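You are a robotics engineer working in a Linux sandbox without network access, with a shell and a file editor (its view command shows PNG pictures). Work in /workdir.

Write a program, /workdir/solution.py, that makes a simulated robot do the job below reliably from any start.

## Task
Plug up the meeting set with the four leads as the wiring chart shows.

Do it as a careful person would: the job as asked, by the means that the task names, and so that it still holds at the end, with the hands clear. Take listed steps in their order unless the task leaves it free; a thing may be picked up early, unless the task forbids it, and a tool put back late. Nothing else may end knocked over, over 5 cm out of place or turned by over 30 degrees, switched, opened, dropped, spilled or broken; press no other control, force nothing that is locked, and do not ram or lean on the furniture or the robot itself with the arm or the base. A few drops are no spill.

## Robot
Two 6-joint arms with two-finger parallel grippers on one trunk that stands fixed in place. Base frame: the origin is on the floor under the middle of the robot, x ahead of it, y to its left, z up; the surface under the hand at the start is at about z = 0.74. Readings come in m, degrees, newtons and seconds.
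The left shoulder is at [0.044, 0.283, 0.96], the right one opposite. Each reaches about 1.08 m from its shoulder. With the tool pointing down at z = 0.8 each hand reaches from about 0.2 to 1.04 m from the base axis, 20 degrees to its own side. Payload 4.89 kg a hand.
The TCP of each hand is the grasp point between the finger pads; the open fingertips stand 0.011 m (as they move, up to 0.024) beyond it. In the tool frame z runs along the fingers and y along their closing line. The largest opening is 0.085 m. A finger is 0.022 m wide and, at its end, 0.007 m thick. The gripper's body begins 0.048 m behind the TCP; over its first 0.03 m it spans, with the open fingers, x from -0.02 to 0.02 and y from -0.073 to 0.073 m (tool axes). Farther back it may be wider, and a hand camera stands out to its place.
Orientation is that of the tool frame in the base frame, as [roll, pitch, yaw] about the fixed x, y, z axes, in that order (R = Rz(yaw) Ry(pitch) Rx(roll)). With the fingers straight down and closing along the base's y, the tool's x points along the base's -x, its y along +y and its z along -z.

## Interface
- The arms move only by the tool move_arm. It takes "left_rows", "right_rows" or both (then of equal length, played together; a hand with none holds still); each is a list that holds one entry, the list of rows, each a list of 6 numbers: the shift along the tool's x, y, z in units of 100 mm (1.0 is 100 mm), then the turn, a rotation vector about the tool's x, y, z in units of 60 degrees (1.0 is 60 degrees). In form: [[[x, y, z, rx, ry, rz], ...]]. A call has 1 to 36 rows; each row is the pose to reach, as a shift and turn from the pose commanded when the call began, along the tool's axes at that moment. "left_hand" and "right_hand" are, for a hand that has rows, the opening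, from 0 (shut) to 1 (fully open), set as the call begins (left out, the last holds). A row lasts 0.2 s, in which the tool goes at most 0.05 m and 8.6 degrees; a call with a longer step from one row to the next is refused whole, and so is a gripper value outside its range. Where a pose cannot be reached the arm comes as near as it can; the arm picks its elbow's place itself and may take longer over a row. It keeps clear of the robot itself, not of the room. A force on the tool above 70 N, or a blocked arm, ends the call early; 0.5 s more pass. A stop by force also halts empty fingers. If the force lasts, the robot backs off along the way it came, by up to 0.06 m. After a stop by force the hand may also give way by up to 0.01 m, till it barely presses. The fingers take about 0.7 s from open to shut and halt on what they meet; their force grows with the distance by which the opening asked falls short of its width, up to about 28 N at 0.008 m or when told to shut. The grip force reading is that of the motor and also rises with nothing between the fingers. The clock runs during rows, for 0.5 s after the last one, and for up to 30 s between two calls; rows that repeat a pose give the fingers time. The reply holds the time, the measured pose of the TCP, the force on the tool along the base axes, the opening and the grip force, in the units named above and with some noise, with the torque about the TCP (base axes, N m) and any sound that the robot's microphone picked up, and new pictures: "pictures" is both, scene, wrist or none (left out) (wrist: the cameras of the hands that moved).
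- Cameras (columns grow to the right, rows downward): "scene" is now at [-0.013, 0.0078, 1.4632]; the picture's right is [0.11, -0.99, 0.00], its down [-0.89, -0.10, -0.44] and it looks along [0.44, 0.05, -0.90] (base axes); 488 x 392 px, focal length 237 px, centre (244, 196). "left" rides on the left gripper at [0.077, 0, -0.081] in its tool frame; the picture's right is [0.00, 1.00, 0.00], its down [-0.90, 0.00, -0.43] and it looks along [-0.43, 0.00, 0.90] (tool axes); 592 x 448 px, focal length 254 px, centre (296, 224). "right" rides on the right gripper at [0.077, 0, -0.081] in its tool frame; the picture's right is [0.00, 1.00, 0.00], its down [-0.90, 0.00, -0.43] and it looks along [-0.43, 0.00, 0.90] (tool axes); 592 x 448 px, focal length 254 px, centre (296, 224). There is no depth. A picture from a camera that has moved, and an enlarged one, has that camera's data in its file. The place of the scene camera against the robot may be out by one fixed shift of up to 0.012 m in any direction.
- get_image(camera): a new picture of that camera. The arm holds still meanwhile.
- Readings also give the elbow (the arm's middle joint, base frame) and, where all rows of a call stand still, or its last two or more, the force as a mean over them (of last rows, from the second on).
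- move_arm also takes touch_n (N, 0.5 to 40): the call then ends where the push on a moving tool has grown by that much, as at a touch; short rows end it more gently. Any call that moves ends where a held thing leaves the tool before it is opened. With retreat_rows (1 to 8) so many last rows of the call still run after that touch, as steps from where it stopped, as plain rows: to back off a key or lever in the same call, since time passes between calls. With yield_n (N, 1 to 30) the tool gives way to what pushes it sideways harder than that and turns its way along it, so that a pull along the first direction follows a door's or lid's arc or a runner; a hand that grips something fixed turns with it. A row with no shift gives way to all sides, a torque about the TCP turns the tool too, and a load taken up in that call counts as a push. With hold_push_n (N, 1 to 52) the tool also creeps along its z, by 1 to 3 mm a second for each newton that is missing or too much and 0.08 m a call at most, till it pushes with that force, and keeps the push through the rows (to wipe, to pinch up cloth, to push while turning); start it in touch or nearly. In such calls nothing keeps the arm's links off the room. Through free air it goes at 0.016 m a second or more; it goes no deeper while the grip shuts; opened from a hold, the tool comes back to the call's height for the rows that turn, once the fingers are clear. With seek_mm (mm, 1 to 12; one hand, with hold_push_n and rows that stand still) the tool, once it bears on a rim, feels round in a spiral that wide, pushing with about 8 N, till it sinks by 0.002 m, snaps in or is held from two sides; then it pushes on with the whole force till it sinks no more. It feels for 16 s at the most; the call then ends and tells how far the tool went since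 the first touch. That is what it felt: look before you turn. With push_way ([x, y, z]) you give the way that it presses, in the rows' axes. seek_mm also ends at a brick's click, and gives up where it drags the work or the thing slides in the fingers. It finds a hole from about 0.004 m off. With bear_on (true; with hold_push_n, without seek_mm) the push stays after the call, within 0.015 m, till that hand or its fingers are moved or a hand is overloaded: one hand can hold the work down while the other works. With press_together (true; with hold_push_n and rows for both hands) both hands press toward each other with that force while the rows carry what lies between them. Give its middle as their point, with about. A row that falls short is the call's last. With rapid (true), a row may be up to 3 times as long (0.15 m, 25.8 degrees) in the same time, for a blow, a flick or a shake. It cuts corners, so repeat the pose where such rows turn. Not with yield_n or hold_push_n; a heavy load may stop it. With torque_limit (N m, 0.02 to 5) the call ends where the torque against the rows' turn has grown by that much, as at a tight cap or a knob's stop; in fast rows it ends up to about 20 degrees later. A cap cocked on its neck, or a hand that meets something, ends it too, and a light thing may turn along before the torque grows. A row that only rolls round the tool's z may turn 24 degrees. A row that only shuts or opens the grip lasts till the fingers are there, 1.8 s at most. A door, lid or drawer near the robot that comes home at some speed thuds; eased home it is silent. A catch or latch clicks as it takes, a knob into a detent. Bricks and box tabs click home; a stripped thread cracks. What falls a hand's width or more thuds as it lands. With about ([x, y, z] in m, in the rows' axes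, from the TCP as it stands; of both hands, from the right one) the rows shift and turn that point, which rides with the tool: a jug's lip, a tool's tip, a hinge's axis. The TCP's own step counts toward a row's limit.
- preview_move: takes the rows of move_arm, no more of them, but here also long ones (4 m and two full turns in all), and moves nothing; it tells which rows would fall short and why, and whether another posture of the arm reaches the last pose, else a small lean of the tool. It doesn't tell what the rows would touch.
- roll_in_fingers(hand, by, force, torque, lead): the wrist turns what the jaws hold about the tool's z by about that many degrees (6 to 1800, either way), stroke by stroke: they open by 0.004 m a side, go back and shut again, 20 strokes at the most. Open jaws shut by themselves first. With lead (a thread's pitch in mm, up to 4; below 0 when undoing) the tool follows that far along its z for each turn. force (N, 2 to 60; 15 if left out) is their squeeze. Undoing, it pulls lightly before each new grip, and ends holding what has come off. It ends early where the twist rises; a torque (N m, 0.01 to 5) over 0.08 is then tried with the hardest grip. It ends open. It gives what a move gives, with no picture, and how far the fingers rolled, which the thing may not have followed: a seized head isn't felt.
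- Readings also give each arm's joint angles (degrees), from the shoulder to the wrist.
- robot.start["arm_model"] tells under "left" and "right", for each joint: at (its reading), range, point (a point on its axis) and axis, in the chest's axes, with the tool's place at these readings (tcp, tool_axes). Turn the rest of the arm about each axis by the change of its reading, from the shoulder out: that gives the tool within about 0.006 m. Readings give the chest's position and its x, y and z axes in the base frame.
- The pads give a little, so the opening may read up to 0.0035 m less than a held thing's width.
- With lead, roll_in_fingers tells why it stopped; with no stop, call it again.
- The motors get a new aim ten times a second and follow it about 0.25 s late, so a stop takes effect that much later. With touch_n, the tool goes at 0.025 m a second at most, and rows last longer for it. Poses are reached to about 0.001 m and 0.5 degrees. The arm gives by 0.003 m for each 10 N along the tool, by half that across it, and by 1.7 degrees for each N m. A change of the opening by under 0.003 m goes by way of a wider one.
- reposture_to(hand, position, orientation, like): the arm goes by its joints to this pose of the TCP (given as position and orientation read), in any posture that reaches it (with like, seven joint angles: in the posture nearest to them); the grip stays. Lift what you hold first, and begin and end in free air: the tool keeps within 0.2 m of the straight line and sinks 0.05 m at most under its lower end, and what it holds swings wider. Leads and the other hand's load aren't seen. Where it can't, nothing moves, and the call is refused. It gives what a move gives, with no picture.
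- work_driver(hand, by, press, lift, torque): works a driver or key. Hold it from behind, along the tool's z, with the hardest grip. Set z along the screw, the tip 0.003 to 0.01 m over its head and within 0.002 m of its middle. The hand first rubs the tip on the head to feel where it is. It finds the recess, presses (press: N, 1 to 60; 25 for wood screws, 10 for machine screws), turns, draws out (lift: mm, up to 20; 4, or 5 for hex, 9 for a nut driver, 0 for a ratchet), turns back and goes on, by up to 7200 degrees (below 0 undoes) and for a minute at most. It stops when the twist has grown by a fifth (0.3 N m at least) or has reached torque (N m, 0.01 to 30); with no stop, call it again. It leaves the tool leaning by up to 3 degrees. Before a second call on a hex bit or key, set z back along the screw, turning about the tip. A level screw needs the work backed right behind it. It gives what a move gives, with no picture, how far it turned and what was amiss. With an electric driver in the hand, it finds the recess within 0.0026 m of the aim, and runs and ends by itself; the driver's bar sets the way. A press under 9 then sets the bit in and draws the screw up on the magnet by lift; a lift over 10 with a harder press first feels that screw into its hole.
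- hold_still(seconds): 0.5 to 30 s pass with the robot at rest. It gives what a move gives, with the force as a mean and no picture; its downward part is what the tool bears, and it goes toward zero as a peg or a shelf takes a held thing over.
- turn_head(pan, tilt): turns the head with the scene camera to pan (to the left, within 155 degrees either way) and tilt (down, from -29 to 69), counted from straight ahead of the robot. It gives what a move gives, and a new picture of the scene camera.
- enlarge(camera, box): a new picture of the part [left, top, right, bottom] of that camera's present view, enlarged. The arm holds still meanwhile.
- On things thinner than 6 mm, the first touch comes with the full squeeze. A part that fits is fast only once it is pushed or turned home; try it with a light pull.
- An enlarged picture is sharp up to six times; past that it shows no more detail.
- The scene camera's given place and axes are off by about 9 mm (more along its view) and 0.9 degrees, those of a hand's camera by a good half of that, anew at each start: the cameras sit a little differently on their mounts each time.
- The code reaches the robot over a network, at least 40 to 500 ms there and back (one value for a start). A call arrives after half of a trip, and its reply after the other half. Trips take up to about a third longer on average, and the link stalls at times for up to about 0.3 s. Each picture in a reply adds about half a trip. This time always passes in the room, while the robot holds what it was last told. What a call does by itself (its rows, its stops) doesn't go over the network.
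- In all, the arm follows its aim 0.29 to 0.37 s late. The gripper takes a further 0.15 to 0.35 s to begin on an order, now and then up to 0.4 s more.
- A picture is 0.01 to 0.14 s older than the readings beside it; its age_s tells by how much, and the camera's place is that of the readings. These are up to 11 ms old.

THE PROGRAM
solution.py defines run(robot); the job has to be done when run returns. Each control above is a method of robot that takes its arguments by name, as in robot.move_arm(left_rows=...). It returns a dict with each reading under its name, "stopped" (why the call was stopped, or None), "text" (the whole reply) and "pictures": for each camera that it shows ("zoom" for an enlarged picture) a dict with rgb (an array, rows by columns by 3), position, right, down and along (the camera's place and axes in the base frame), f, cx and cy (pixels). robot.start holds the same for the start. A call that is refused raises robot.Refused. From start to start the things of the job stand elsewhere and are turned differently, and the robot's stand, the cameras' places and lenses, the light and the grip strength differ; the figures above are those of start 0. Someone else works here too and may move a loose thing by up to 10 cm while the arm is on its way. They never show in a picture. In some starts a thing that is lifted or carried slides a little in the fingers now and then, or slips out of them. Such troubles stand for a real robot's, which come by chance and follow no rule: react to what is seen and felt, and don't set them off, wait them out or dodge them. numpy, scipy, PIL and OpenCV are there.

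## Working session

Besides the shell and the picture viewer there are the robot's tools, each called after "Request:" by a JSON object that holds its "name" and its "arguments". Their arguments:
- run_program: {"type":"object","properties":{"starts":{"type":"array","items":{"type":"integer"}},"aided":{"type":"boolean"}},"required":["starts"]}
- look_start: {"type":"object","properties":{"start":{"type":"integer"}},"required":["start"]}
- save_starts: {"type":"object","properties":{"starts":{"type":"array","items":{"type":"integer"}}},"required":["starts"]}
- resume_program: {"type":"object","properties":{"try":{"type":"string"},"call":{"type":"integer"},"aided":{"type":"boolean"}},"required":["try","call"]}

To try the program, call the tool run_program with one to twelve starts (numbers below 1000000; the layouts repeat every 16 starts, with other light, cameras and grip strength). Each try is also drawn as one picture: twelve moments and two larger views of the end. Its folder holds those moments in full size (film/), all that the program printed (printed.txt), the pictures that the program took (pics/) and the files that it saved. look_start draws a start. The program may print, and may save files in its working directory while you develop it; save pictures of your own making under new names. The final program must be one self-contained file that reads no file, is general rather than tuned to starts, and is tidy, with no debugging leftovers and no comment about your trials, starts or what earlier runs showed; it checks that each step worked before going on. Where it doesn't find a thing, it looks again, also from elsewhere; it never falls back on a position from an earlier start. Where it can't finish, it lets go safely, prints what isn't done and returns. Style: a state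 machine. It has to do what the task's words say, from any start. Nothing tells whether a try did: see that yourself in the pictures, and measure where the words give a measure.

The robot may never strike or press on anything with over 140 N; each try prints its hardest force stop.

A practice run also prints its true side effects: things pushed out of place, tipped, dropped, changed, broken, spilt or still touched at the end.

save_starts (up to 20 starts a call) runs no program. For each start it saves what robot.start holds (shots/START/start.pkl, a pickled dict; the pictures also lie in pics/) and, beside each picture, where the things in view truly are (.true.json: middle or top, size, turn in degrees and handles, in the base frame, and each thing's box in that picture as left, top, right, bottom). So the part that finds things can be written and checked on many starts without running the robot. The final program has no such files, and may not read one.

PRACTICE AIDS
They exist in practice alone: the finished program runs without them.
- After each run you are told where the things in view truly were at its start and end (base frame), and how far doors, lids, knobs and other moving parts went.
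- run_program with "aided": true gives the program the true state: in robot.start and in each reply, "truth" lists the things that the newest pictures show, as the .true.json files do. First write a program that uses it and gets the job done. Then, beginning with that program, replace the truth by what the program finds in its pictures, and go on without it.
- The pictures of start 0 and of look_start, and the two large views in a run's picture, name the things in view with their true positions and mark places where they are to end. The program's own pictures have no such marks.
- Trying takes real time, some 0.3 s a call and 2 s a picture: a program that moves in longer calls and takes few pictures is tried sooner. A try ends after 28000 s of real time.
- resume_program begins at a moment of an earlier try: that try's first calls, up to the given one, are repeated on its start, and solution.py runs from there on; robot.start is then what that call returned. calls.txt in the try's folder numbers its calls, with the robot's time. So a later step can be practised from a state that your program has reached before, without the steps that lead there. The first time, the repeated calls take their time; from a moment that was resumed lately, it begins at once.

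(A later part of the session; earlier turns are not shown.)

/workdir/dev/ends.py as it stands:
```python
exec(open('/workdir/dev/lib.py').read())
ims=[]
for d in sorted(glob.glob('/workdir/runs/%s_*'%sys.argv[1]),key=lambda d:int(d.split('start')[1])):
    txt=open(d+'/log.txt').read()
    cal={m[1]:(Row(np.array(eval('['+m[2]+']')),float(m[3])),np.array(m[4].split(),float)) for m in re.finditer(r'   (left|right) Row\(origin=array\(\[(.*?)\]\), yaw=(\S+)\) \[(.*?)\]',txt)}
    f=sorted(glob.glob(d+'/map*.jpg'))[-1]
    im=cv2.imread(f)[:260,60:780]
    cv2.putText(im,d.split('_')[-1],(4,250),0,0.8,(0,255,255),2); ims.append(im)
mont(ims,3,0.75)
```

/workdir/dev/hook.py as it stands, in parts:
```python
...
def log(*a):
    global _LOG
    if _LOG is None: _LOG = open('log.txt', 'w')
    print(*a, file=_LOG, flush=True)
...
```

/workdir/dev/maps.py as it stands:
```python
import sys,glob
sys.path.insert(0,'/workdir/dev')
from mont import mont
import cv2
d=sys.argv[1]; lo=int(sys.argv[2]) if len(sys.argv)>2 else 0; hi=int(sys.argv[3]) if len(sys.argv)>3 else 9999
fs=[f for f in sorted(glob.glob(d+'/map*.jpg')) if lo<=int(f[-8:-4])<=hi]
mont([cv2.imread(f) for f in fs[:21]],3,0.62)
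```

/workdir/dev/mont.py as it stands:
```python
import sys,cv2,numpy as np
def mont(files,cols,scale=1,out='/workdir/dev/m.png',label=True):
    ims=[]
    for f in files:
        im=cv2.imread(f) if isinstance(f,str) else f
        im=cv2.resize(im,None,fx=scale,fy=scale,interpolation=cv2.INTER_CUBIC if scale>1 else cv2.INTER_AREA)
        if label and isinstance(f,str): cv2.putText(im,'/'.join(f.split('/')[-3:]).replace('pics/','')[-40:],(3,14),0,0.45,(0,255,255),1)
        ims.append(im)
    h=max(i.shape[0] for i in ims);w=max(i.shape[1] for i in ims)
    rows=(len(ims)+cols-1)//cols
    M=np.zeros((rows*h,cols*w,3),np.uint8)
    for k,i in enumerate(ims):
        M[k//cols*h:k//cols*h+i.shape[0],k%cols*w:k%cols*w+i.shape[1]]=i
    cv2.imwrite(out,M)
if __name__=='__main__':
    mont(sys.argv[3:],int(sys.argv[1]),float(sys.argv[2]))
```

Request:
{"name": "run_program", "arguments": {"starts": [16,17,18,19,20,21,22,23], "aided": true}}

```text
start 16: the program ran to its end; ended at 375 s after 192 calls; force stops 0; side effects: none; picture: runs/022_start16/film.png
truly, at the start (base frame, m): blue lead middle [0.317, 0.065, 0.743]; blue plug middle [0.415, 0.101, 0.746], turned -85.0 degrees; blue plug middle [0.423, 0.011, 0.746], turned -85.0 degrees; yellow lead middle [0.237, 0.23, 0.743]; yellow plug middle [0.335, 0.28, 0.745], turned -87.0 degrees; yellow plug middle [0.34, 0.19, 0.745], turned -87.0 degrees; red lead middle [0.275, -0.165, 0.743]; red plug middle [0.385, -0.177, 0.745], turned -120.0 degrees; red plug middle [0.34, -0.255, 0.745], turned -120.0 degrees; green lead middle [0.236, -0.083, 0.745]; green plug middle [0.302, 0.006, 0.746], turned -60.0 degrees; green plug middle [0.347, -0.072, 0.746], turned -61.0 degrees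; wiring chart middle [0.683, 0.0, 0.873], turned -103.0 degrees; grey travel mouse middle [0.51, -0.395, 0.751], turned -82.0 degrees; blue mailer left inner wall middle [0.343, -0.401, 0.741], turned to 0.0 degrees (shut 90.0, open 0.0)
truly, at the end (base frame, m): blue lead middle [0.346, 0.205, 0.758]; blue plug middle [0.436, 0.3, 0.772], turned -90.0 degrees; blue plug middle [0.437, 0.097, 0.772], turned -90.0 degrees; yellow lead middle [0.338, 0.123, 0.757]; yellow plug middle [0.434, 0.195, 0.772], turned -90.0 degrees; yellow plug middle [0.434, 0.049, 0.772], turned -91.0 degrees; red lead middle [0.345, -0.092, 0.761]; red plug middle [0.434, 0.001, 0.772], turned -90.0 degrees; red plug middle [0.435, -0.13, 0.772], turned -90.0 degrees; green lead middle [0.346, -0.135, 0.758]; green plug middle [0.434, -0.047, 0.772], turned -90.0 degrees; green plug middle [0.434, -0.243, 0.772], turned -91.0 degrees; blue mailer right front ear middle [0.253, -0.721, 0.741], turned to -0.0 degrees (shut 90.0, open 0.0); blue mailer right outer wall middle [0.343, -0.73, 0.741], turned to -0.0 degrees (shut 90.0, open 0.0); blue mailer front wall middle [0.252, -0.6, 0.741], turned to 0.0 degrees (shut 90.0, open 0.0); blue mailer right wall top middle [0.343, -0.765, 0.741], turned to 0.0 degrees (shut 90.0, open 0.0)
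truly, parts that move: blue mailer left inner wall turns from 90 (shut) to 0 (open) degrees: 0 at the start, 0 to 0 on the way, 0 at the end; blue mailer right front ear turns from 90 (shut) to 0 (open) degrees: -0 at the start, -0 to -0 on the way, -0 at the end; blue mailer right outer wall turns from 90 (shut) to 0 (open) degrees: -0 at the start, -0 to -0 on the way, -0 at the end; blue mailer front wall turns from 90 (shut) to 0 (open) degrees: 0 at the start, 0 to 0 on the way, 0 at the end; blue mailer right wall top turns from 90 (shut) to 0 (open) degrees: 0 at the start, 0 to 0 on the way, 0 at the end; blue mailer left wall top turns from 90 (shut) to 0 (open) degrees: 0 at the start, 0 to 0 on the way, 0 at the end; blue mailer right inner wall turns from 90 (shut) to 0 (open) degrees: 0 at the start, 0 to 0 on the way, 0 at the end; blue mailer left outer wall turns from 90 (shut) to 0 (open) degrees: -0 at the start, -0 to -0 on the way, -0 at the end
All eight plugs are home.

start 17: the program ran to its end; ended at 428 s after 198 calls; force stops 0; side effects: none; picture: runs/022_start17/film.png
truly, at the start (base frame, m): blue lead middle [0.352, -0.047, 0.743]; blue plug middle [0.46, -0.019, 0.746], turned -99.0 degrees; blue plug middle [0.446, -0.108, 0.746], turned -99.0 degrees; yellow lead middle [0.319, 0.107, 0.743]; yellow plug middle [0.411, 0.167, 0.745], turned -81.0 degrees; yellow plug middle [0.426, 0.078, 0.745], turned -81.0 degrees; red lead middle [0.367, -0.311, 0.743]; red plug middle [0.467, -0.263, 0.745], turned -88.0 degrees; red plug middle [0.47, -0.353, 0.745], turned -88.0 degrees; green lead middle [0.27, -0.073, 0.744]; green plug middle [0.377, -0.044, 0.746], turned -99.0 degrees; green plug middle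 [0.363, -0.134, 0.746], turned -99.0 degrees; grey travel mouse middle [0.56, -0.545, 0.751], turned -82.0 degrees; wiring chart middle [0.741, -0.208, 0.873], turned -84.0 degrees; blue mailer left lid wing middle [0.573, -0.639, 0.741], turned to 0.0 degrees (shut 90.0, open 0.0); blue mailer left back ear middle [0.482, -0.629, 0.741], turned to 0.0 degrees (shut 90.0, open 0.0)
truly, at the end (base frame, m): blue lead middle [0.396, 0.048, 0.757]; blue plug middle [0.486, 0.15, 0.772], turned -90.0 degrees; blue plug middle [0.487, -0.053, 0.772], turned -90.0 degrees; yellow lead middle [0.388, -0.026, 0.756]; yellow plug middle [0.484, 0.045, 0.772], turned -90.0 degrees; yellow plug middle [0.485, -0.101, 0.772], turned -90.0 degrees; red lead middle [0.399, -0.245, 0.76]; red plug middle [0.485, -0.149, 0.772], turned -90.0 degrees; red plug middle [0.485, -0.28, 0.772], turned -90.0 degrees; green lead middle [0.395, -0.29, 0.756]; green plug middle [0.484, -0.197, 0.772], turned -89.0 degrees; green plug middle [0.485, -0.393, 0.772], turned -90.0 degrees; blue mailer front wall middle [0.303, -0.75, 0.741], turned to 0.0 degrees (shut 90.0, open 0.0); blue mailer left front ear middle [0.304, -0.629, 0.741], turned to -0.0 degrees (shut 90.0, open 0.0); blue mailer middle [0.393, -0.75, 0.741], turned -90.0 degrees; blue mailer left outer wall middle [0.393, -0.62, 0.741], turned to -0.0 degrees (shut 90.0, open 0.0)
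truly, parts that move: blue mailer left lid wing turns from 90 (shut) to 0 (open) degrees: 0 at the start, 0 to 0 on the way, 0 at the end; blue mailer left back ear turns from 90 (shut) to 0 (open) degrees: 0 at the start, 0 to 0 on the way, 0 at the end; blue mailer left outer wall turns from 90 (shut) to 0 (open) degrees: -0 at the start, -0 to -0 on the way, -0 at the end; blue mailer left wall top turns from 90 (shut) to 0 (open) degrees: 0 at the start, 0 to 0 on the way, 0 at the end; blue mailer left inner wall turns from 90 (shut) to 0 (open) degrees: 0 at the start, 0 to 0 on the way, 0 at the end; blue mailer front wall turns from 90 (shut) to 0 (open) degrees: 0 at the start, 0 to 0 on the way, 0 at the end; blue mailer left front ear turns from 90 (shut) to 0 (open) degrees: -0 at the start, -0 to -0 on the way, -0 at the end
All eight plugs are home.

start 18: the program ran to its end; ended at 486 s after 264 calls; force stops 0; side effects: none; picture: runs/022_start18/film.png
truly, at the start (base frame, m): blue lead middle [0.466, -0.026, 0.743]; blue plug middle [0.568, 0.015, 0.746], turned -89.0 degrees; blue plug middle [0.57, -0.075, 0.746], turned -89.0 degrees; yellow lead middle [0.462, 0.18, 0.743]; yellow plug middle [0.571, 0.194, 0.745], turned -106.0 degrees; yellow plug middle [0.546, 0.108, 0.745], turned -106.0 degrees; red lead middle [0.383, -0.287, 0.743]; red plug middle [0.48, -0.233, 0.745], turned -84.0 degrees; red plug middle [0.489, -0.322, 0.745], turned -84.0 degrees; green lead middle [0.391, -0.17, 0.743]; green plug middle [0.468, -0.09, 0.746], turned -68.0 degrees; green plug middle [0.502, -0.173, 0.746], turned -68.0 degrees; grey travel mouse middle [0.66, -0.495, 0.751], turned -82.0 degrees; blue mailer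 left inner wall middle [0.493, -0.501, 0.741], turned to 0.0 degrees (shut 90.0, open 0.0); blue mailer left wall top middle [0.493, -0.535, 0.741], turned to 0.0 degrees (shut 90.0, open 0.0); blue mailer left back ear middle [0.582, -0.579, 0.741], turned to 0.0 degrees (shut 90.0, open 0.0)
truly, at the end (base frame, m): blue lead middle [0.496, 0.101, 0.757]; blue plug middle [0.586, 0.2, 0.772], turned -90.0 degrees; blue plug middle [0.586, -0.003, 0.772], turned -90.0 degrees; yellow lead middle [0.488, 0.024, 0.756]; yellow plug middle [0.585, -0.051, 0.772], turned -90.0 degrees; red lead middle [0.487, -0.165, 0.757]; red plug middle [0.585, -0.099, 0.772], turned -90.0 degrees; red plug middle [0.585, -0.23, 0.772], turned -90.0 degrees; green lead middle [0.493, -0.245, 0.761]; green plug middle [0.584, -0.147, 0.772], turned -89.0 degrees; green plug middle [0.585, -0.343, 0.772], turned -90.0 degrees; blue mailer front wall middle [0.403, -0.7, 0.741], turned to 0.0 degrees (shut 90.0, open 0.0); blue mailer left front ear middle [0.404, -0.579, 0.741], turned to -0.0 degrees (shut 90.0, open 0.0); blue mailer right front ear middle [0.404, -0.821, 0.741], turned to -0.0 degrees (shut 90.0, open 0.0); blue mailer middle [0.493, -0.7, 0.741], turned -90.0 degrees; blue mailer left outer wall middle [0.493, -0.57, 0.741], turned to -0.0 degrees (shut 90.0, open 0.0)
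truly, parts that move: blue mailer left inner wall turns from 90 (shut) to 0 (open) degrees: 0 at the start, 0 to 0 on the way, 0 at the end; blue mailer left wall top turns from 90 (shut) to 0 (open) degrees: 0 at the start, 0 to 0 on the way, 0 at the end; blue mailer left back ear turns from 90 (shut) to 0 (open) degrees: 0 at the start, 0 to 0 on the way, 0 at the end; blue mailer front wall turns from 90 (shut) to 0 (open) degrees: 0 at the start, 0 to 0 on the way, 0 at the end; blue mailer left front ear turns from 90 (shut) to 0 (open) degrees: -0 at the start, -0 to -0 on the way, -0 at the end; blue mailer left outer wall turns from 90 (shut) to 0 (open) degrees: -0 at the start, -0 to -0 on the way, -0 at the end; blue mailer right front ear turns from 90 (shut) to 0 (open) degrees: -0 at the start, -0 to -0 on the way, -0 at the end
All eight plugs are home.

start 19: the program ran to its end; ended at 600 s after 282 calls; force stops 0; side effects: none; picture: runs/022_start19/film.png
truly, at the start (base frame, m): blue lead middle [0.462, 0.025, 0.743]; blue plug middle [0.554, 0.089, 0.746], turned -79.0 degrees; blue plug middle [0.572, 0.001, 0.746], turned -79.0 degrees; yellow lead middle [0.45, 0.201, 0.743]; yellow plug middle [0.555, 0.235, 0.745], turned -96.0 degrees; yellow plug middle [0.546, 0.145, 0.745], turned -96.0 degrees; red lead middle [0.454, -0.262, 0.743]; red plug middle [0.564, -0.253, 0.745], turned -109.0 degrees; red plug middle [0.535, -0.338, 0.745], turned -109.0 degrees; green lead middle [0.46, -0.119, 0.743]; green plug middle [0.561, -0.074, 0.746], turned -90.0 degrees; green plug middle [0.562, -0.164, 0.746], turned -90.0 degrees; wiring chart middle [0.884, 0.066, 0.873], turned -100.0 degrees; blue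 mailer left inner wall middle [0.543, -0.451, 0.741], turned to 0.0 degrees (shut 90.0, open 0.0); grey travel mouse middle [0.71, -0.445, 0.751], turned -82.0 degrees; blue mailer left wall top middle [0.543, -0.485, 0.741], turned to 0.0 degrees (shut 90.0, open 0.0)
truly, at the end (base frame, m): blue lead middle [0.546, 0.148, 0.754]; blue plug middle [0.636, 0.25, 0.771], turned -91.0 degrees; blue plug middle [0.637, 0.047, 0.772], turned -90.0 degrees; yellow lead middle [0.538, 0.073, 0.757]; yellow plug middle [0.635, 0.145, 0.772], turned -90.0 degrees; yellow plug middle [0.634, -0.001, 0.773], turned -90.0 degrees; red lead middle [0.537, -0.114, 0.757]; red plug middle [0.634, -0.049, 0.772], turned -90.0 degrees; red plug middle [0.635, -0.18, 0.772], turned -90.0 degrees; green lead middle [0.544, -0.195, 0.76]; green plug middle [0.634, -0.097, 0.772], turned -90.0 degrees; green plug middle [0.634, -0.293, 0.772], turned -90.0 degrees; blue mailer front wall middle [0.452, -0.65, 0.741], turned to 0.0 degrees (shut 90.0, open 0.0); blue mailer right front ear middle [0.453, -0.771, 0.741], turned to -0.0 degrees (shut 90.0, open 0.0); blue mailer left front ear middle [0.453, -0.529, 0.741], turned to -0.0 degrees (shut 90.0, open 0.0); blue mailer middle [0.543, -0.65, 0.741], turned -90.0 degrees
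truly, parts that move: blue mailer left inner wall turns from 90 (shut) to 0 (open) degrees: 0 at the start, 0 to 0 on the way, 0 at the end; blue mailer left wall top turns from 90 (shut) to 0 (open) degrees: 0 at the start, 0 to 0 on the way, 0 at the end; blue mailer front wall turns from 90 (shut) to 0 (open) degrees: 0 at the start, 0 to 0 on the way, 0 at the end; blue mailer right front ear turns from 90 (shut) to 0 (open) degrees: -0 at the start, -0 to -0 on the way, -0 at the end; blue mailer left front ear turns from 90 (shut) to 0 (open) degrees: -0 at the start, -0 to -0 on the way, -0 at the end; blue mailer left outer wall turns from 90 (shut) to 0 (open) degrees: -0 at the start, -0 to -0 on the way, -0 at the end; blue mailer left back ear turns from 90 (shut) to 0 (open) degrees: 0 at the start, 0 to 0 on the way, 0 at the end
All eight plugs are home.

start 20: the program ran to its end; ended at 540 s after 236 calls; force stops 0; side effects: none; picture: runs/022_start20/film.png
truly, at the start (base frame, m): blue lead middle [0.415, 0.112, 0.743]; blue plug middle [0.524, 0.145, 0.746], turned -97.0 degrees; blue plug middle [0.51, 0.056, 0.746], turned -94.0 degrees; yellow lead middle [0.358, 0.124, 0.744]; yellow plug middle [0.442, 0.193, 0.745], turned -78.0 degrees; yellow plug middle [0.47, 0.105, 0.746], turned -75.0 degrees; red lead middle [0.364, -0.091, 0.743]; red plug middle [0.467, -0.048, 0.745], turned -92.0 degrees; red plug middle [0.464, -0.138, 0.745], turned -91.0 degrees; green lead middle [0.348, -0.034, 0.744]; green plug middle [0.454, -0.002, 0.746], turned -97.0 degrees; green plug middle [0.442, -0.092, 0.746], turned -97.0 degrees; wiring chart middle [0.786, 0.067, 0.873], turned -85.0 degrees; grey travel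 mouse middle [0.61, -0.395, 0.751], turned -82.0 degrees; blue mailer left inner wall middle [0.443, -0.401, 0.741], turned to 0.0 degrees (shut 90.0, open 0.0); blue mailer left wall top middle [0.443, -0.435, 0.741], turned to 0.0 degrees (shut 90.0, open 0.0)
truly, at the end (base frame, m): blue lead middle [0.445, 0.197, 0.759]; blue plug middle [0.537, 0.3, 0.772], turned -90.0 degrees; blue plug middle [0.536, 0.097, 0.772], turned -90.0 degrees; yellow lead middle [0.438, 0.122, 0.756]; yellow plug middle [0.534, 0.195, 0.772], turned -90.0 degrees; yellow plug middle [0.534, 0.049, 0.772], turned -90.0 degrees; red lead middle [0.437, -0.065, 0.757]; red plug middle [0.534, 0.001, 0.772], turned -90.0 degrees; red plug middle [0.534, -0.13, 0.772], turned -90.0 degrees; green lead middle [0.444, -0.144, 0.76]; green plug middle [0.534, -0.047, 0.772], turned -90.0 degrees; green plug middle [0.534, -0.243, 0.772], turned -90.0 degrees; blue mailer right front ear middle [0.353, -0.721, 0.741], turned to -0.0 degrees (shut 90.0, open 0.0); blue mailer front wall middle [0.352, -0.6, 0.741], turned to 0.0 degrees (shut 90.0, open 0.0); blue mailer right outer wall middle [0.443, -0.73, 0.741], turned to -0.0 degrees (shut 90.0, open 0.0); blue mailer right wall top middle [0.443, -0.765, 0.741], turned to 0.0 degrees (shut 90.0, open 0.0)
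truly, parts that move: blue mailer left inner wall turns from 90 (shut) to 0 (open) degrees: 0 at the start, 0 to 0 on the way, 0 at the end; blue mailer left wall top turns from 90 (shut) to 0 (open) degrees: 0 at the start, 0 to 0 on the way, 0 at the end; blue mailer right front ear turns from 90 (shut) to 0 (open) degrees: -0 at the start, -0 to -0 on the way, -0 at the end; blue mailer front wall turns from 90 (shut) to 0 (open) degrees: 0 at the start, 0 to 0 on the way, 0 at the end; blue mailer right outer wall turns from 90 (shut) to 0 (open) degrees: -0 at the start, -0 to -0 on the way, -0 at the end; blue mailer right wall top turns from 90 (shut) to 0 (open) degrees: 0 at the start, 0 to 0 on the way, 0 at the end; blue mailer left front ear turns from 90 (shut) to 0 (open) degrees: -0 at the start, -0 to -0 on the way, -0 at the end; blue mailer back wall turns from 90 (shut) to 0 (open) degrees: -0 at the start, -0 to -0 on the way, -0 at the end
All eight plugs are home.

start 21: the program ran to its end; ended at 561 s after 306 calls; force stops 0; side effects: none; picture: runs/022_start21/film.png
truly, at the start (base frame, m): blue lead middle [0.449, 0.208, 0.743]; blue plug middle [0.559, 0.228, 0.746], turned -103.0 degrees; blue plug middle [0.539, 0.141, 0.746], turned -103.0 degrees; yellow lead middle [0.407, 0.288, 0.744]; yellow plug middle [0.517, 0.293, 0.745], turned -111.0 degrees; yellow plug middle [0.484, 0.209, 0.746], turned -111.0 degrees; red lead middle [0.419, -0.281, 0.743]; red plug middle [0.495, -0.201, 0.745], turned -67.0 degrees; red plug middle [0.53, -0.284, 0.745], turned -67.0 degrees; green lead middle [0.466, -0.001, 0.743]; green plug middle [0.575, 0.017, 0.746], turned -105.0 degrees; green plug middle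 [0.552, -0.07, 0.746], turned -105.0 degrees; grey travel mouse middle [0.66, -0.395, 0.751], turned -82.0 degrees; wiring chart middle [0.871, -0.071, 0.873], turned -82.0 degrees; blue mailer left inner wall middle [0.493, -0.401, 0.741], turned to 0.0 degrees (shut 90.0, open 0.0); blue mailer left back ear middle [0.582, -0.479, 0.741], turned to 0.0 degrees (shut 90.0, open 0.0)
truly, at the end (base frame, m): blue lead middle [0.496, 0.198, 0.756]; blue plug middle [0.587, 0.3, 0.772], turned -90.0 degrees; blue plug middle [0.587, 0.097, 0.772], turned -90.0 degrees; yellow lead middle [0.488, 0.122, 0.757]; yellow plug middle [0.584, 0.049, 0.772], turned -90.0 degrees; red lead middle [0.487, -0.071, 0.756]; red plug middle [0.584, 0.001, 0.772], turned -90.0 degrees; red plug middle [0.584, -0.13, 0.771], turned -90.0 degrees; green lead middle [0.496, -0.14, 0.759]; green plug middle [0.584, -0.047, 0.772], turned -90.0 degrees; green plug middle [0.584, -0.243, 0.772], turned -90.0 degrees; blue mailer right front ear middle [0.403, -0.721, 0.741], turned to -0.0 degrees (shut 90.0, open 0.0); blue mailer front wall middle [0.402, -0.6, 0.741], turned to 0.0 degrees (shut 90.0, open 0.0); blue mailer right outer wall middle [0.493, -0.73, 0.741], turned to -0.0 degrees (shut 90.0, open 0.0); blue mailer right wall top middle [0.493, -0.765, 0.741], turned to 0.0 degrees (shut 90.0, open 0.0); blue mailer middle [0.493, -0.6, 0.741], turned -90.0 degrees
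truly, parts that move: blue mailer left inner wall turns from 90 (shut) to 0 (open) degrees: 0 at the start, 0 to 0 on the way, 0 at the end; blue mailer left back ear turns from 90 (shut) to 0 (open) degrees: 0 at the start, 0 to 0 on the way, 0 at the end; blue mailer front wall turns from 90 (shut) to 0 (open) degrees: 0 at the start, 0 to 0 on the way, 0 at the end; blue mailer right outer wall turns from 90 (shut) to 0 (open) degrees: -0 at the start, -0 to -0 on the way, -0 at the end; blue mailer right inner wall turns from 90 (shut) to 0 (open) degrees: 0 at the start, 0 to 0 on the way, 0 at the end; blue mailer left front ear turns from 90 (shut) to 0 (open) degrees: -0 at the start, -0 to -0 on the way, -0 at the end; blue mailer left wall top turns from 90 (shut) to 0 (open) degrees: 0 at the start, 0 to 0 on the way, 0 at the end; blue mailer left outer wall turns from 90 (shut) to 0 (open) degrees: -0 at the start, -0 to -0 on the way, -0 at the end
All eight plugs are home.

start 22: the program ran to its end; ended at 389 s after 197 calls; force stops 0; side effects: none; picture: runs/022_start22/film.png
truly, at the start (base frame, m): blue lead middle [0.351, 0.03, 0.743]; blue plug middle [0.42, 0.118, 0.746], turned -62.0 degrees; blue plug middle [0.463, 0.039, 0.746], turned -63.0 degrees; yellow lead middle [0.366, 0.301, 0.742]; yellow plug middle [0.473, 0.275, 0.745], turned -128.0 degrees; yellow plug middle [0.419, 0.203, 0.745], turned -127.0 degrees; red lead middle [0.409, -0.221, 0.743]; red plug middle [0.519, -0.204, 0.745], turned -105.0 degrees; red plug middle [0.496, -0.291, 0.745], turned -105.0 degrees; green lead middle [0.366, -0.082, 0.743]; green plug middle [0.473, -0.078, 0.746], turned -111.0 degrees; green plug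 middle [0.449, -0.151, 0.746], turned -108.0 degrees; wiring chart middle [0.831, 0.009, 0.873], turned -97.0 degrees; grey travel mouse middle [0.61, -0.445, 0.751], turned -82.0 degrees; blue mailer left inner wall middle [0.443, -0.451, 0.741], turned to 0.0 degrees (shut 90.0, open 0.0); blue mailer left wall top middle [0.443, -0.485, 0.741], turned to 0.0 degrees (shut 90.0, open 0.0)
truly, at the end (base frame, m): blue lead middle [0.446, 0.147, 0.755]; blue plug middle [0.536, 0.25, 0.771], turned -89.0 degrees; blue plug middle [0.537, 0.047, 0.772], turned -90.0 degrees; yellow lead middle [0.438, 0.072, 0.757]; yellow plug middle [0.534, 0.145, 0.772], turned -90.0 degrees; yellow plug middle [0.534, -0.001, 0.772], turned -90.0 degrees; red lead middle [0.437, -0.114, 0.757]; red plug middle [0.534, -0.049, 0.772], turned -90.0 degrees; red plug middle [0.535, -0.18, 0.772], turned -90.0 degrees; green lead middle [0.444, -0.193, 0.76]; green plug middle [0.535, -0.097, 0.772], turned -90.0 degrees; green plug middle [0.534, -0.293, 0.772], turned -90.0 degrees; blue mailer front wall middle [0.352, -0.65, 0.741], turned to 0.0 degrees (shut 90.0, open 0.0); blue mailer right front ear middle [0.353, -0.771, 0.741], turned to -0.0 degrees (shut 90.0, open 0.0); blue mailer middle [0.443, -0.65, 0.741], turned -90.0 degrees; blue mailer left front ear middle [0.353, -0.529, 0.741], turned to -0.0 degrees (shut 90.0, open 0.0)
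truly, parts that move: blue mailer left inner wall turns from 90 (shut) to 0 (open) degrees: 0 at the start, 0 to 0 on the way, 0 at the end; blue mailer left wall top turns from 90 (shut) to 0 (open) degrees: 0 at the start, 0 to 0 on the way, 0 at the end; blue mailer front wall turns from 90 (shut) to 0 (open) degrees: 0 at the start, 0 to 0 on the way, 0 at the end; blue mailer right front ear turns from 90 (shut) to 0 (open) degrees: -0 at the start, -0 to -0 on the way, -0 at the end; blue mailer left front ear turns from 90 (shut) to 0 (open) degrees: -0 at the start, -0 to -0 on the way, -0 at the end; blue mailer left outer wall turns from 90 (shut) to 0 (open) degrees: -0 at the start, -0 to -0 on the way, -0 at the end; blue mailer back wall turns from 90 (shut) to 0 (open) degrees: -0 at the start, -0 to -0 on the way, -0 at the end; blue mailer left back ear turns from 90 (shut) to 0 (open) degrees: 0 at the start, 0 to 0 on the way, 0 at the end
All eight plugs are home.

start 23: the program ran to its end; ended at 489 s after 253 calls; force stops 0; side effects: none; picture: runs/022_start23/film.png
truly, at the start (base frame, m): blue lead middle [0.464, 0.006, 0.743]; blue plug middle [0.563, 0.06, 0.746], turned -85.0 degrees; blue plug middle [0.57, -0.03, 0.746], turned -85.0 degrees; yellow lead middle [0.427, 0.232, 0.743]; yellow plug middle [0.528, 0.276, 0.745], turned -90.0 degrees; yellow plug middle [0.527, 0.186, 0.745], turned -90.0 degrees; red lead middle [0.43, -0.319, 0.743]; red plug middle [0.52, -0.254, 0.745], turned -78.0 degrees; red plug middle [0.538, -0.342, 0.745], turned -78.0 degrees; green lead middle [0.448, -0.128, 0.743]; green plug middle [0.547, -0.078, 0.746], turned -87.0 degrees; green plug middle [0.552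, -0.168, 0.746], turned -87.0 degrees; grey travel mouse middle [0.66, -0.445, 0.751], turned -82.0 degrees; blue mailer left inner wall middle [0.493, -0.451, 0.741], turned to 0.0 degrees (shut 90.0, open 0.0); blue mailer left wall top middle [0.493, -0.485, 0.741], turned to 0.0 degrees (shut 90.0, open 0.0); blue mailer left back ear middle [0.582, -0.529, 0.741], turned to 0.0 degrees (shut 90.0, open 0.0)
truly, at the end (base frame, m): blue lead middle [0.496, 0.148, 0.756]; blue plug middle [0.586, 0.25, 0.772], turned -90.0 degrees; blue plug middle [0.586, 0.047, 0.772], turned -90.0 degrees; yellow lead middle [0.487, 0.085, 0.757]; yellow plug middle [0.583, 0.003, 0.772], turned -101.0 degrees; red lead middle [0.487, -0.113, 0.756]; red plug middle [0.584, -0.049, 0.772], turned -90.0 degrees; red plug middle [0.585, -0.18, 0.772], turned -90.0 degrees; green lead middle [0.494, -0.195, 0.758]; green plug middle [0.584, -0.097, 0.772], turned -89.0 degrees; green plug middle [0.584, -0.293, 0.772], turned -90.0 degrees; blue mailer front wall middle [0.403, -0.65, 0.741], turned to 0.0 degrees (shut 90.0, open 0.0); blue mailer right front ear middle [0.404, -0.771, 0.741], turned to -0.0 degrees (shut 90.0, open 0.0); blue mailer left front ear middle [0.404, -0.529, 0.741], turned to -0.0 degrees (shut 90.0, open 0.0); blue mailer middle [0.493, -0.65, 0.741], turned -90.0 degrees; blue mailer right outer wall middle [0.493, -0.78, 0.741], turned to -0.0 degrees (shut 90.0, open 0.0)
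truly, parts that move: blue mailer left inner wall turns from 90 (shut) to 0 (open) degrees: 0 at the start, 0 to 0 on the way, 0 at the end; blue mailer left wall top turns from 90 (shut) to 0 (open) degrees: 0 at the start, 0 to 0 on the way, 0 at the end; blue mailer left back ear turns from 90 (shut) to 0 (open) degrees: 0 at the start, 0 to 0 on the way, 0 at the end; blue mailer front wall turns from 90 (shut) to 0 (open) degrees: 0 at the start, 0 to 0 on the way, 0 at the end; blue mailer left front ear turns from 90 (shut) to 0 (open) degrees: -0 at the start, -0 to -0 on the way, -0 at the end; blue mailer right outer wall turns from 90 (shut) to 0 (open) degrees: -0 at the start, -0 to -0 on the way, -0 at the end; blue mailer left outer wall turns from 90 (shut) to 0 (open) degrees: -0 at the start, -0 to -0 on the way, -0 at the end; blue mailer right front ear turns from 90 (shut) to 0 (open) degrees: -0 at the start, -0 to -0 on the way, -0 at the end
All eight plugs are home.
```

```bash
cd /workdir && cat > dev/brief.sh <<'EOF'
#!/bin/bash
for d in "$@"; do echo "== $d: $(grep -E '^  plan|!!|MISS|  END|Traceback|Error|STOP|pop|thud' $d/log.txt | awk '
/^  plan/ {printf "%s%s%s%s ", ($3=="SEAT"?"":$3 ":"), substr($5,1,1), $4, ($0 ~ /run-up/ ? "^" : ""); next}
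/!!/ {sub(/^ *!! */,""); printf "[%s] ", $0; next}
/MISS/ {printf "MISS "; next}
/END/ {printf "| %s", $0; next}
/pop/ {printf "POP(%s) ", $1; next}
/thud/ {printf "THUD(%s) ", $1; next}
{printf "{%s} ", substr($0,1,150)}')"; done
EOF
dev/brief.sh runs/022_*; python3 dev/ends.py 022
```

```text
== runs/022_start16: b0 y3^ y1 g7 g5 r4 r6 b2^ |   END [0, 1, 2, 3, 4, 5, 6, 7] rounds 8 troubles 0 calls 192 t 375
== runs/022_start17: g7 SET_ASIDE:y1 b0 b2 g5 y3^ y1 r4 r6 |   END [0, 1, 2, 3, 4, 5, 6, 7] rounds 9 troubles 0 calls 198 t 427
== runs/022_start18: SET_ASIDE:y1 b0 b2 y3^ y1 {    #106 t214.8 l n16 [-82.8 220.6  60.6] [-179.6, 14.7, -141.7] F[-1.  -0.6  0.2] w0.1 g21  | STOP stopped in row 8 (left hand): the held thing left } [carry stopped in row 8 (left hand): the held thing left the tool; the commanded pose is now the measured one] g7 r4^ g5 y1 FREE:r6 POP(#206) r6 g7 |   END [0, 1, 2, 3, 4, 5, 6, 7] rounds 12 troubles 1 calls 264 t 486
== runs/022_start19: b0 y3^ y1 g5 r4 g7 b2 r6^ [inspect another lead is in the fingers' way] FREE:r6 [choose no loose end can be taken] FREE:N6 r6^ {    #252 t540.5 r n19 [ -86.2 -208.6   61.4] [179.8, 15.6, 140.6] F[-0.2  0.1  0.3] w0.0 g20  | STOP stopped in row 11 (right hand): the held thing le} [carry stopped in row 11 (right hand): the held thing left the tool; the commanded pose is now the measured one] r6 |   END [0, 1, 2, 3, 4, 5, 6, 7] rounds 12 troubles 3 calls 282 t 600
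== runs/022_start20: SET_ASIDE:b2 y3 y1 b0 b2 g7 r4^ [grasp something is under a finger] r6 g5 FREE:N4 r4 |   END [0, 1, 2, 3, 4, 5, 6, 7] rounds 11 troubles 1 calls 236 t 540
== runs/022_start21: g5 r4 r6 g7 [inspect the plug cannot be taken as it lies] y3 SET_ASIDE:b0 y1 b0 b2^ g7 [inspect the plug cannot be taken as it lies] FREE:g7 g7 [inspect the plug cannot be taken as it lies] g7 [inspect the plug cannot be taken as it lies] g7 [inspect the plug cannot be taken as it lies] FREE:g7 THUD(#277) g7 |   END [0, 1, 2, 3, 4, 5, 6, 7] rounds 16 troubles 5 calls 306 t 560
== runs/022_start22: y3 b0^ b2 SET_ASIDE:g5 r4 r6 g7 g5 y1 |   END [0, 1, 2, 3, 4, 5, 6, 7] rounds 9 troubles 0 calls 197 t 389
== runs/022_start23: b2 y3 y1 g5 r4 SET_ASIDE:r6 g7 r6 FREE:b0 POP(#189) y1 b0 |   END [0, 1, 2, 3, 4, 5, 6, 7] rounds 11 troubles 0 calls 253 t 489
```

View /workdir/dev/m.png

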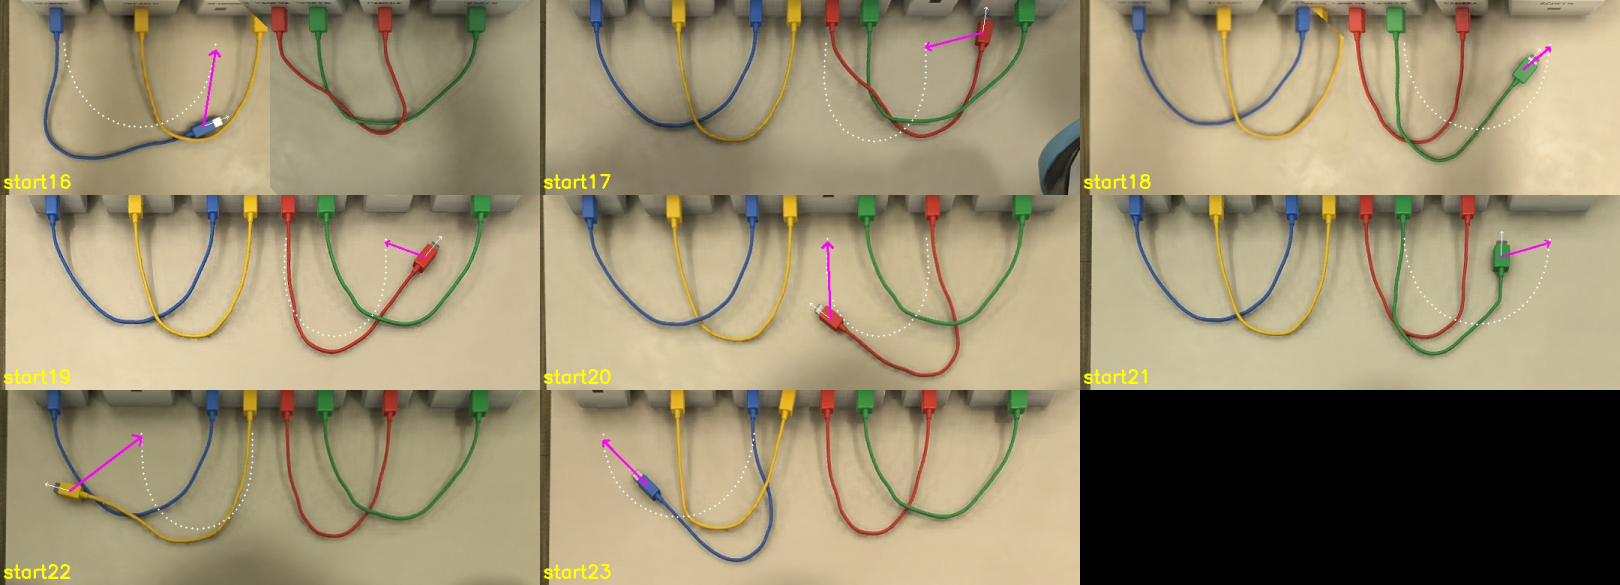

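```bash
cd /workdir && python3 dev/maps.py runs/022_start23; awk '/^  plan.*FREE/{f=1} f' runs/022_start23/log.txt | grep -v truth | head -50 | cut -c1-190; grep 'fit yellow' runs/022_start23/log.txt | tail -8
```

```text
  plan #185 FREE 0 blue [-37.   90.  -25.5] [-30.   0.   0.] left 0.0 yaw -32 
  cpu 5.7
PINCH (t=363)
    #186 t374.0 l n23 [-70.2 111.1  13.7] [179.8, 0.0, 148.5] F[ 0.9 -0.2 -0.5] w16.1 g0 left_hand=0.19
    #187 t375.7 l n2 [-70.7 110.2  -6.9] [-179.7, 0.2, 148.5] F[ 0.8 -0.1  0.2] w16.1 g0 touch_n=7.00
    #188 t377.7 l n4 [-70.7 110.2  -7. ] [-179.7, 0.2, 148.5] F[ 0.2 -0.1 -0.1] w3.4 g29 left_hand=0.00
DRAW (t=378)
    #189 t382.3 l n19 [-148.   198.2   12. ] [179.7, 0.1, -162.8] F[ 0.2 -1.6  0.2] w3.4 g29  | heard: pop
    #190 t383.9 l n2 [-147.9  195.3   -4.6] [-179.9, -0.2, -162.8] F[-0.2 -1.   0.4] w3.4 g29 touch_n=6.00
RELEASE (t=384)
    #191 t385.9 l n4 [-147.7  195.    -4.5] [-179.8, -0.2, -162.7] F[ 0.8 -1.2  0.2] w12.6 g0 left_hand=0.15
    #192 t387.2 l n3 [-152.2  195.1   25.1] [-179.8, -0.1, -162.7] F[ 1.4 -1.4 -0.2] w12.6 g0 
SURVEY (t=387)
LOOK_CLOSELY (t=387)
    #193 t392.0 l n20 [-320.2  714.2  309.9] [-179.9, -0.3, 180.0] F[ 0.3  0.9 -0.4] w12.7 g0 
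    #194 t396.2 l n17 [-48.4 172.2 255.9] [179.7, -9.7, -179.8] F[ 0.6 -0.7  0.1] w12.7 g0 r n17 [ -52.  -167.6  259.9] [-179.7, -9.9, -179.8] F[ 0.4  0.3 -0.2] w25.9 g0 
    #195 enlarge left
      fit blue [-15.7 274.4   0.1] [-0.  0.  0.] share 0.00  change [0. 0. 0.] [0. 0. 0.]
    #196 enlarge left
      fit yellow [-15.7 169.4   0.1] [-0.  0.  0.] share 0.00  change [0. 0. 0.] [0. 0. 0.]
    #197 enlarge left
      fit blue [-15.   70.8  -1.8] [-0.   1.7 -0.5] share 0.96  change [ 0.7 -0.6 -1.9] [-0.5  1.7 -0. ]
    #198 enlarge left
      fit yellow [-16.7  26.6  -1.9] [-12.2  -0.1   0.3] share 0.97  change [-1.   3.2 -2. ] [  0.3  -0.1 -12.2]
    #199 enlarge right
      fit red [-13.8 -22.9  -1. ] [ 0.5  0.9 -0.2] share 0.99  change [ 0.5  0.5 -0.9] [-0.2  0.9  0.6]
    #200 enlarge right
      fit green [-13.4 -71.1  -2.4] [0.9 1.1 0.4] share 0.97  change [ 0.9  0.3 -2.3] [0.4 1.1 0.9]
    #201 enlarge right
      fit red [ -13.9 -154.    -1.4] [ 0.   0.9 -0.1] share 0.98  change [ 0.5  0.4 -1.3] [-0.1  0.9  0. ]
    #202 enlarge right
      fit green [ -13.7 -267.8   -2.8] [-0.4 -0.9 -0.4] share 0.95  change [ 0.7 -1.4 -2.7] [-0.5 -0.9 -0.4]
    #203 enlarge left
    #204 enlarge right
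    #205 t406.9 l n17 [-320.1  715.8  309.5] [-179.7, 0.0, -180.0] F[-1.   0.4 -1. ] w12.7 g0 r n17 [-323.3 -667.3  305.8] [179.8, 0.0, -179.9] F[-0.3 -0.2 -0.3] w25.9 g0 
  cpu 4.7
CHOOSE (t=407)
  seated [2, 3, 4, 5, 6, 7]
  end 0 None
  end 1 yellow [-82.  252.  -26.5] [52.5  0.   0. ]
  costs [(0.0, '1')] [] taking {1: 0.0}
    #206 preview ok
  plan #206 SEAT 1 yellow [-82.  252.  -26.5] [52.5  0.   0. ] left 15.0 yaw 53 
INSPECT (t=407)
    #207 t412.4 l n15 [-87.8 248.2 157.6] [179.5, 0.1, -127.5] F[ 0.6 -0.8  0.2] w27.0 g0 left_hand=0.32
    #208 enlarge left
      fit yellow [-81.4 252.4 -30.2] [50.   5.6 -4.8] share 0.97  change [ 1.3 -1.  -3.8] [-4.7  5.6 -2.2]
    #209 preview ok
    #210 t415.9 l n6 [-80.9 249.3  39.1] [-179.7, 9.4, -130.0] F[ 0.8 -0.  -0.6] w27.0 g0 
    #211 enlarge left
      fit yellow [-15.2  22.7  -0.9] [-0.6  1.8  0.3] share 0.98  change [ 0.4 -0.7 -0.9] [ 0.3  1.8 -0.6]
      fit yellow [-15.7 169.4   0.1] [-0.  0.  0.] share 0.00  change [0. 0. 0.] [0. 0. 0.]
      fit yellow [-16.7  26.6  -1.9] [-12.2  -0.1   0.3] share 0.97  change [-1.   3.2 -2. ] [  0.3  -0.1 -12.2]
      fit yellow [-81.4 252.4 -30.2] [50.   5.6 -4.8] share 0.97  change [ 1.3 -1.  -3.8] [-4.7  5.6 -2.2]
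      fit yellow [-81.3 252.1 -25.6] [50.  11.2 -3.2] share 0.99  change [-0.5 -0.7  4.6] [1.6 5.6 0.3]
      fit yellow [-45.3 168.7   3.2] [0.6 1.3 1.2] share 1.00  change [-1.8 -0.6  2.2] [1.  1.3 0.3]
      fit yellow [-15.  169.3  -1.6] [ 0.   2.3 -0.1] share 0.96  change [ 0.7 -0.1 -1.7] [-0.1  2.3  0. ]
      fit yellow [-16.9  26.2  -1.9] [-10.5  -0.3   0.1] share 0.97  change [-1.2  2.8 -2. ] [  0.   -0.3 -10.5]
```

View /workdir/dev/m.png

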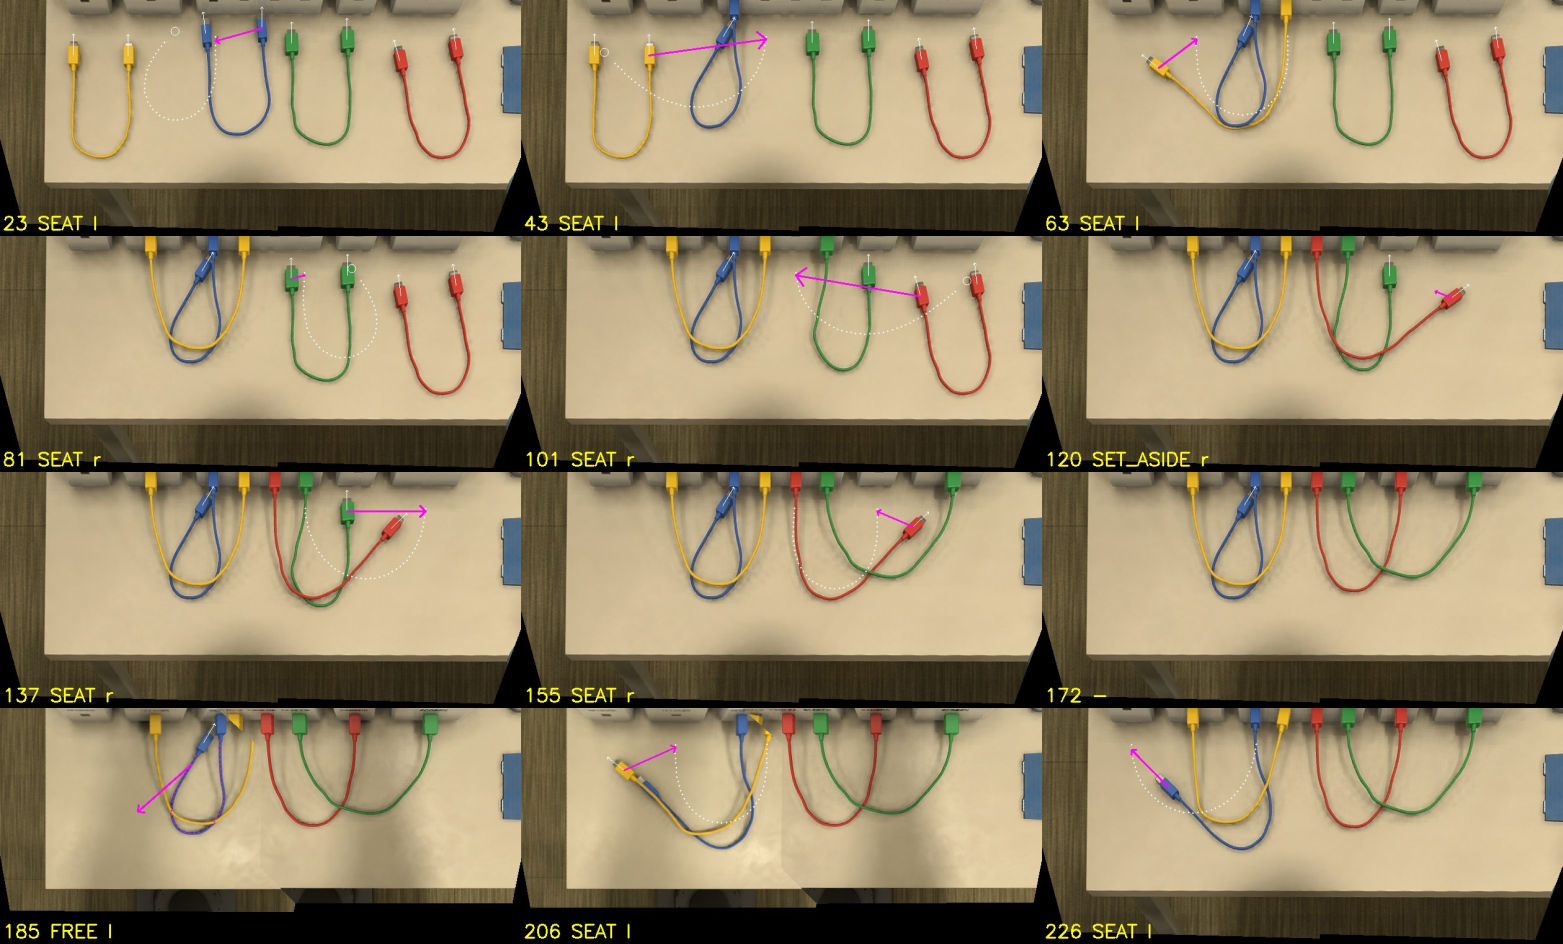

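```bash
cd /workdir && dev/brief.sh runs/01[56]_* | cut -c1-330 | sed 's/\[choose no loose end can be taken\] //g'; python3 dev/maps.py runs/022_start21
```

```text
== runs/015_start0: b0 MISS MISS MISS MISS [push the plug does not go home] y3 {    #75 t185.9 l n16 [-97.7 119.5  53.5] [179.8, 14.8, -177.8] F[-0.1  0.2 -0.4] w0.0 g23  | STOP stopped in row 9 (left hand): the held thing left th} [carry stopped in row 9 (left hand): the held thing left the tool; the commanded pose is now the m
== runs/015_start1: SET_ASIDE:y1 b0 b2 g7 g5 y3 y1 r4 r6 |   END [0, 1, 2, 3, 4, 5, 6, 7] rounds 9 troubles 0 calls 197 t 396
== runs/015_start2: SET_ASIDE:y1 b0 b2 y3 y1 r4 r6 g7 g5 |   END [0, 1, 2, 3, 4, 5, 6, 7] rounds 9 troubles 0 calls 196 t 378
== runs/015_start3: SET_ASIDE:y1 b0 b2 y3 y1 g7 g5 r4 r6 |   END [0, 1, 2, 3, 4, 5, 6, 7] rounds 9 troubles 0 calls 203 t 362
== runs/015_start4: b0 SET_ASIDE:y3 b2 y3 y1 r4 r6 g7 g5 |   END [0, 1, 2, 3, 4, 5, 6, 7] rounds 9 troubles 0 calls 193 t 355
== runs/015_start5: SET_ASIDE:g5 r4 r6 y3 b2 b0 g7 g5 [inspect another lead is in the fingers' way] FREE:y1 y1 g5 |   END [0, 1, 2, 3, 4, 5, 6, 7] rounds 11 troubles 1 calls 252 t 497
== runs/015_start6: y3 y1 SET_ASIDE:g5 r4 r6 g7 g5 b2 b0 [inspect the plug lies on its side] b0 |   END [0, 1, 2, 3, 4, 5, 6, 7] rounds 10 troubles 1 calls 234 t 467
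== runs/015_start7: SET_ASIDE:b2 y3 y1 b0 g7 g5 r4 b2 [inspect another lead is in the fingers' way] FREE:r6 r6 FREE:b2 b2 |   END [0, 1, 2, 3, 4, 5, 6, 7] rounds 12 troubles 1 calls 245 t 465
== runs/016_start10: b0 b2 y3 {    #69 t172.8 r n17 [-109.5  160.1   52.3] [-179.9, 16.1, -158.2] F[-0.3  0.2 -0.3] w0.0 g18  | STOP stopped in row 8 (right hand): the held thing le} [carry stopped in row 8 (right hand): the held thing left the tool; the commanded pose is now the measured one] g7 g5 r4 r6 y3 y1 |   END [0, 1, 2,
== runs/016_start11: SET_ASIDE:y1 b0 b2 r4 r6 y3 y1 g7 g5 |   END [0, 1, 2, 3, 4, 5, 6, 7] rounds 9 troubles 0 calls 201 t 410
== runs/016_start12: b0 b2 y3 [grasp something is under a finger] SET_ASIDE:r6 [inspect the plug cannot be taken as it lies] SET_ASIDE:r6 [inspect the plug cannot be taken as it lies] g7 g5 y3 y1 FREE:r6 [survey the arm fell short] r4 r6 |   END [0, 1, 2, 3, 4, 5, 6, 7] rounds 12 troubles 4 calls 247 t 468
== runs/016_start13: SET_ASIDE:y1 b0 MISS MISS MISS MISS [push the plug does not go home] b2 MISS MISS MISS MISS [push the plug does not go home] y3 y1 g5 r4 g7 r6 b2 MISS MISS MISS MISS [push the plug does not go home] b2 MISS MISS MISS MISS [push the plug does not go home] b2 b0 {    #371 t701.2 l n15 [-68.9 211.9  49.5] [-179
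== runs/016_start14: b0 b2 r4 r6 g7 g5 y1 y3 [grasp something is under a finger] y3 |   END [0, 1, 2, 3, 4, 5, 6, 7] rounds 9 troubles 1 calls 215 t 403
== runs/016_start15: b0 b2 g7 g5 y1 y3 r4 r6 |   END [0, 1, 2, 3, 4, 5, 6, 7] rounds 8 troubles 0 calls 204 t 440
== runs/016_start8: b0 b2 r4 r6 g5 [inspect another lead is in the fingers' way] y3 y1 g5 [inspect the plug does not show clearly] g5 [inspect the plug does not show clearly] g5 [inspect the plug does not show clearly] g5 [inspect another lead is in the fingers' way] FREE:g5 g7 [inspect the plug lies on its side] FREE:g5 THUD(#3
== runs/016_start9: g7 g5 SET_ASIDE:y1 b0 [inspect the plug does not show clearly] b0 b2 y3 y1 r4 FREE:r6 r6 |   END [0, 1, 2, 3, 4, 5, 6, 7] rounds 11 troubles 1 calls 232 t 523
```

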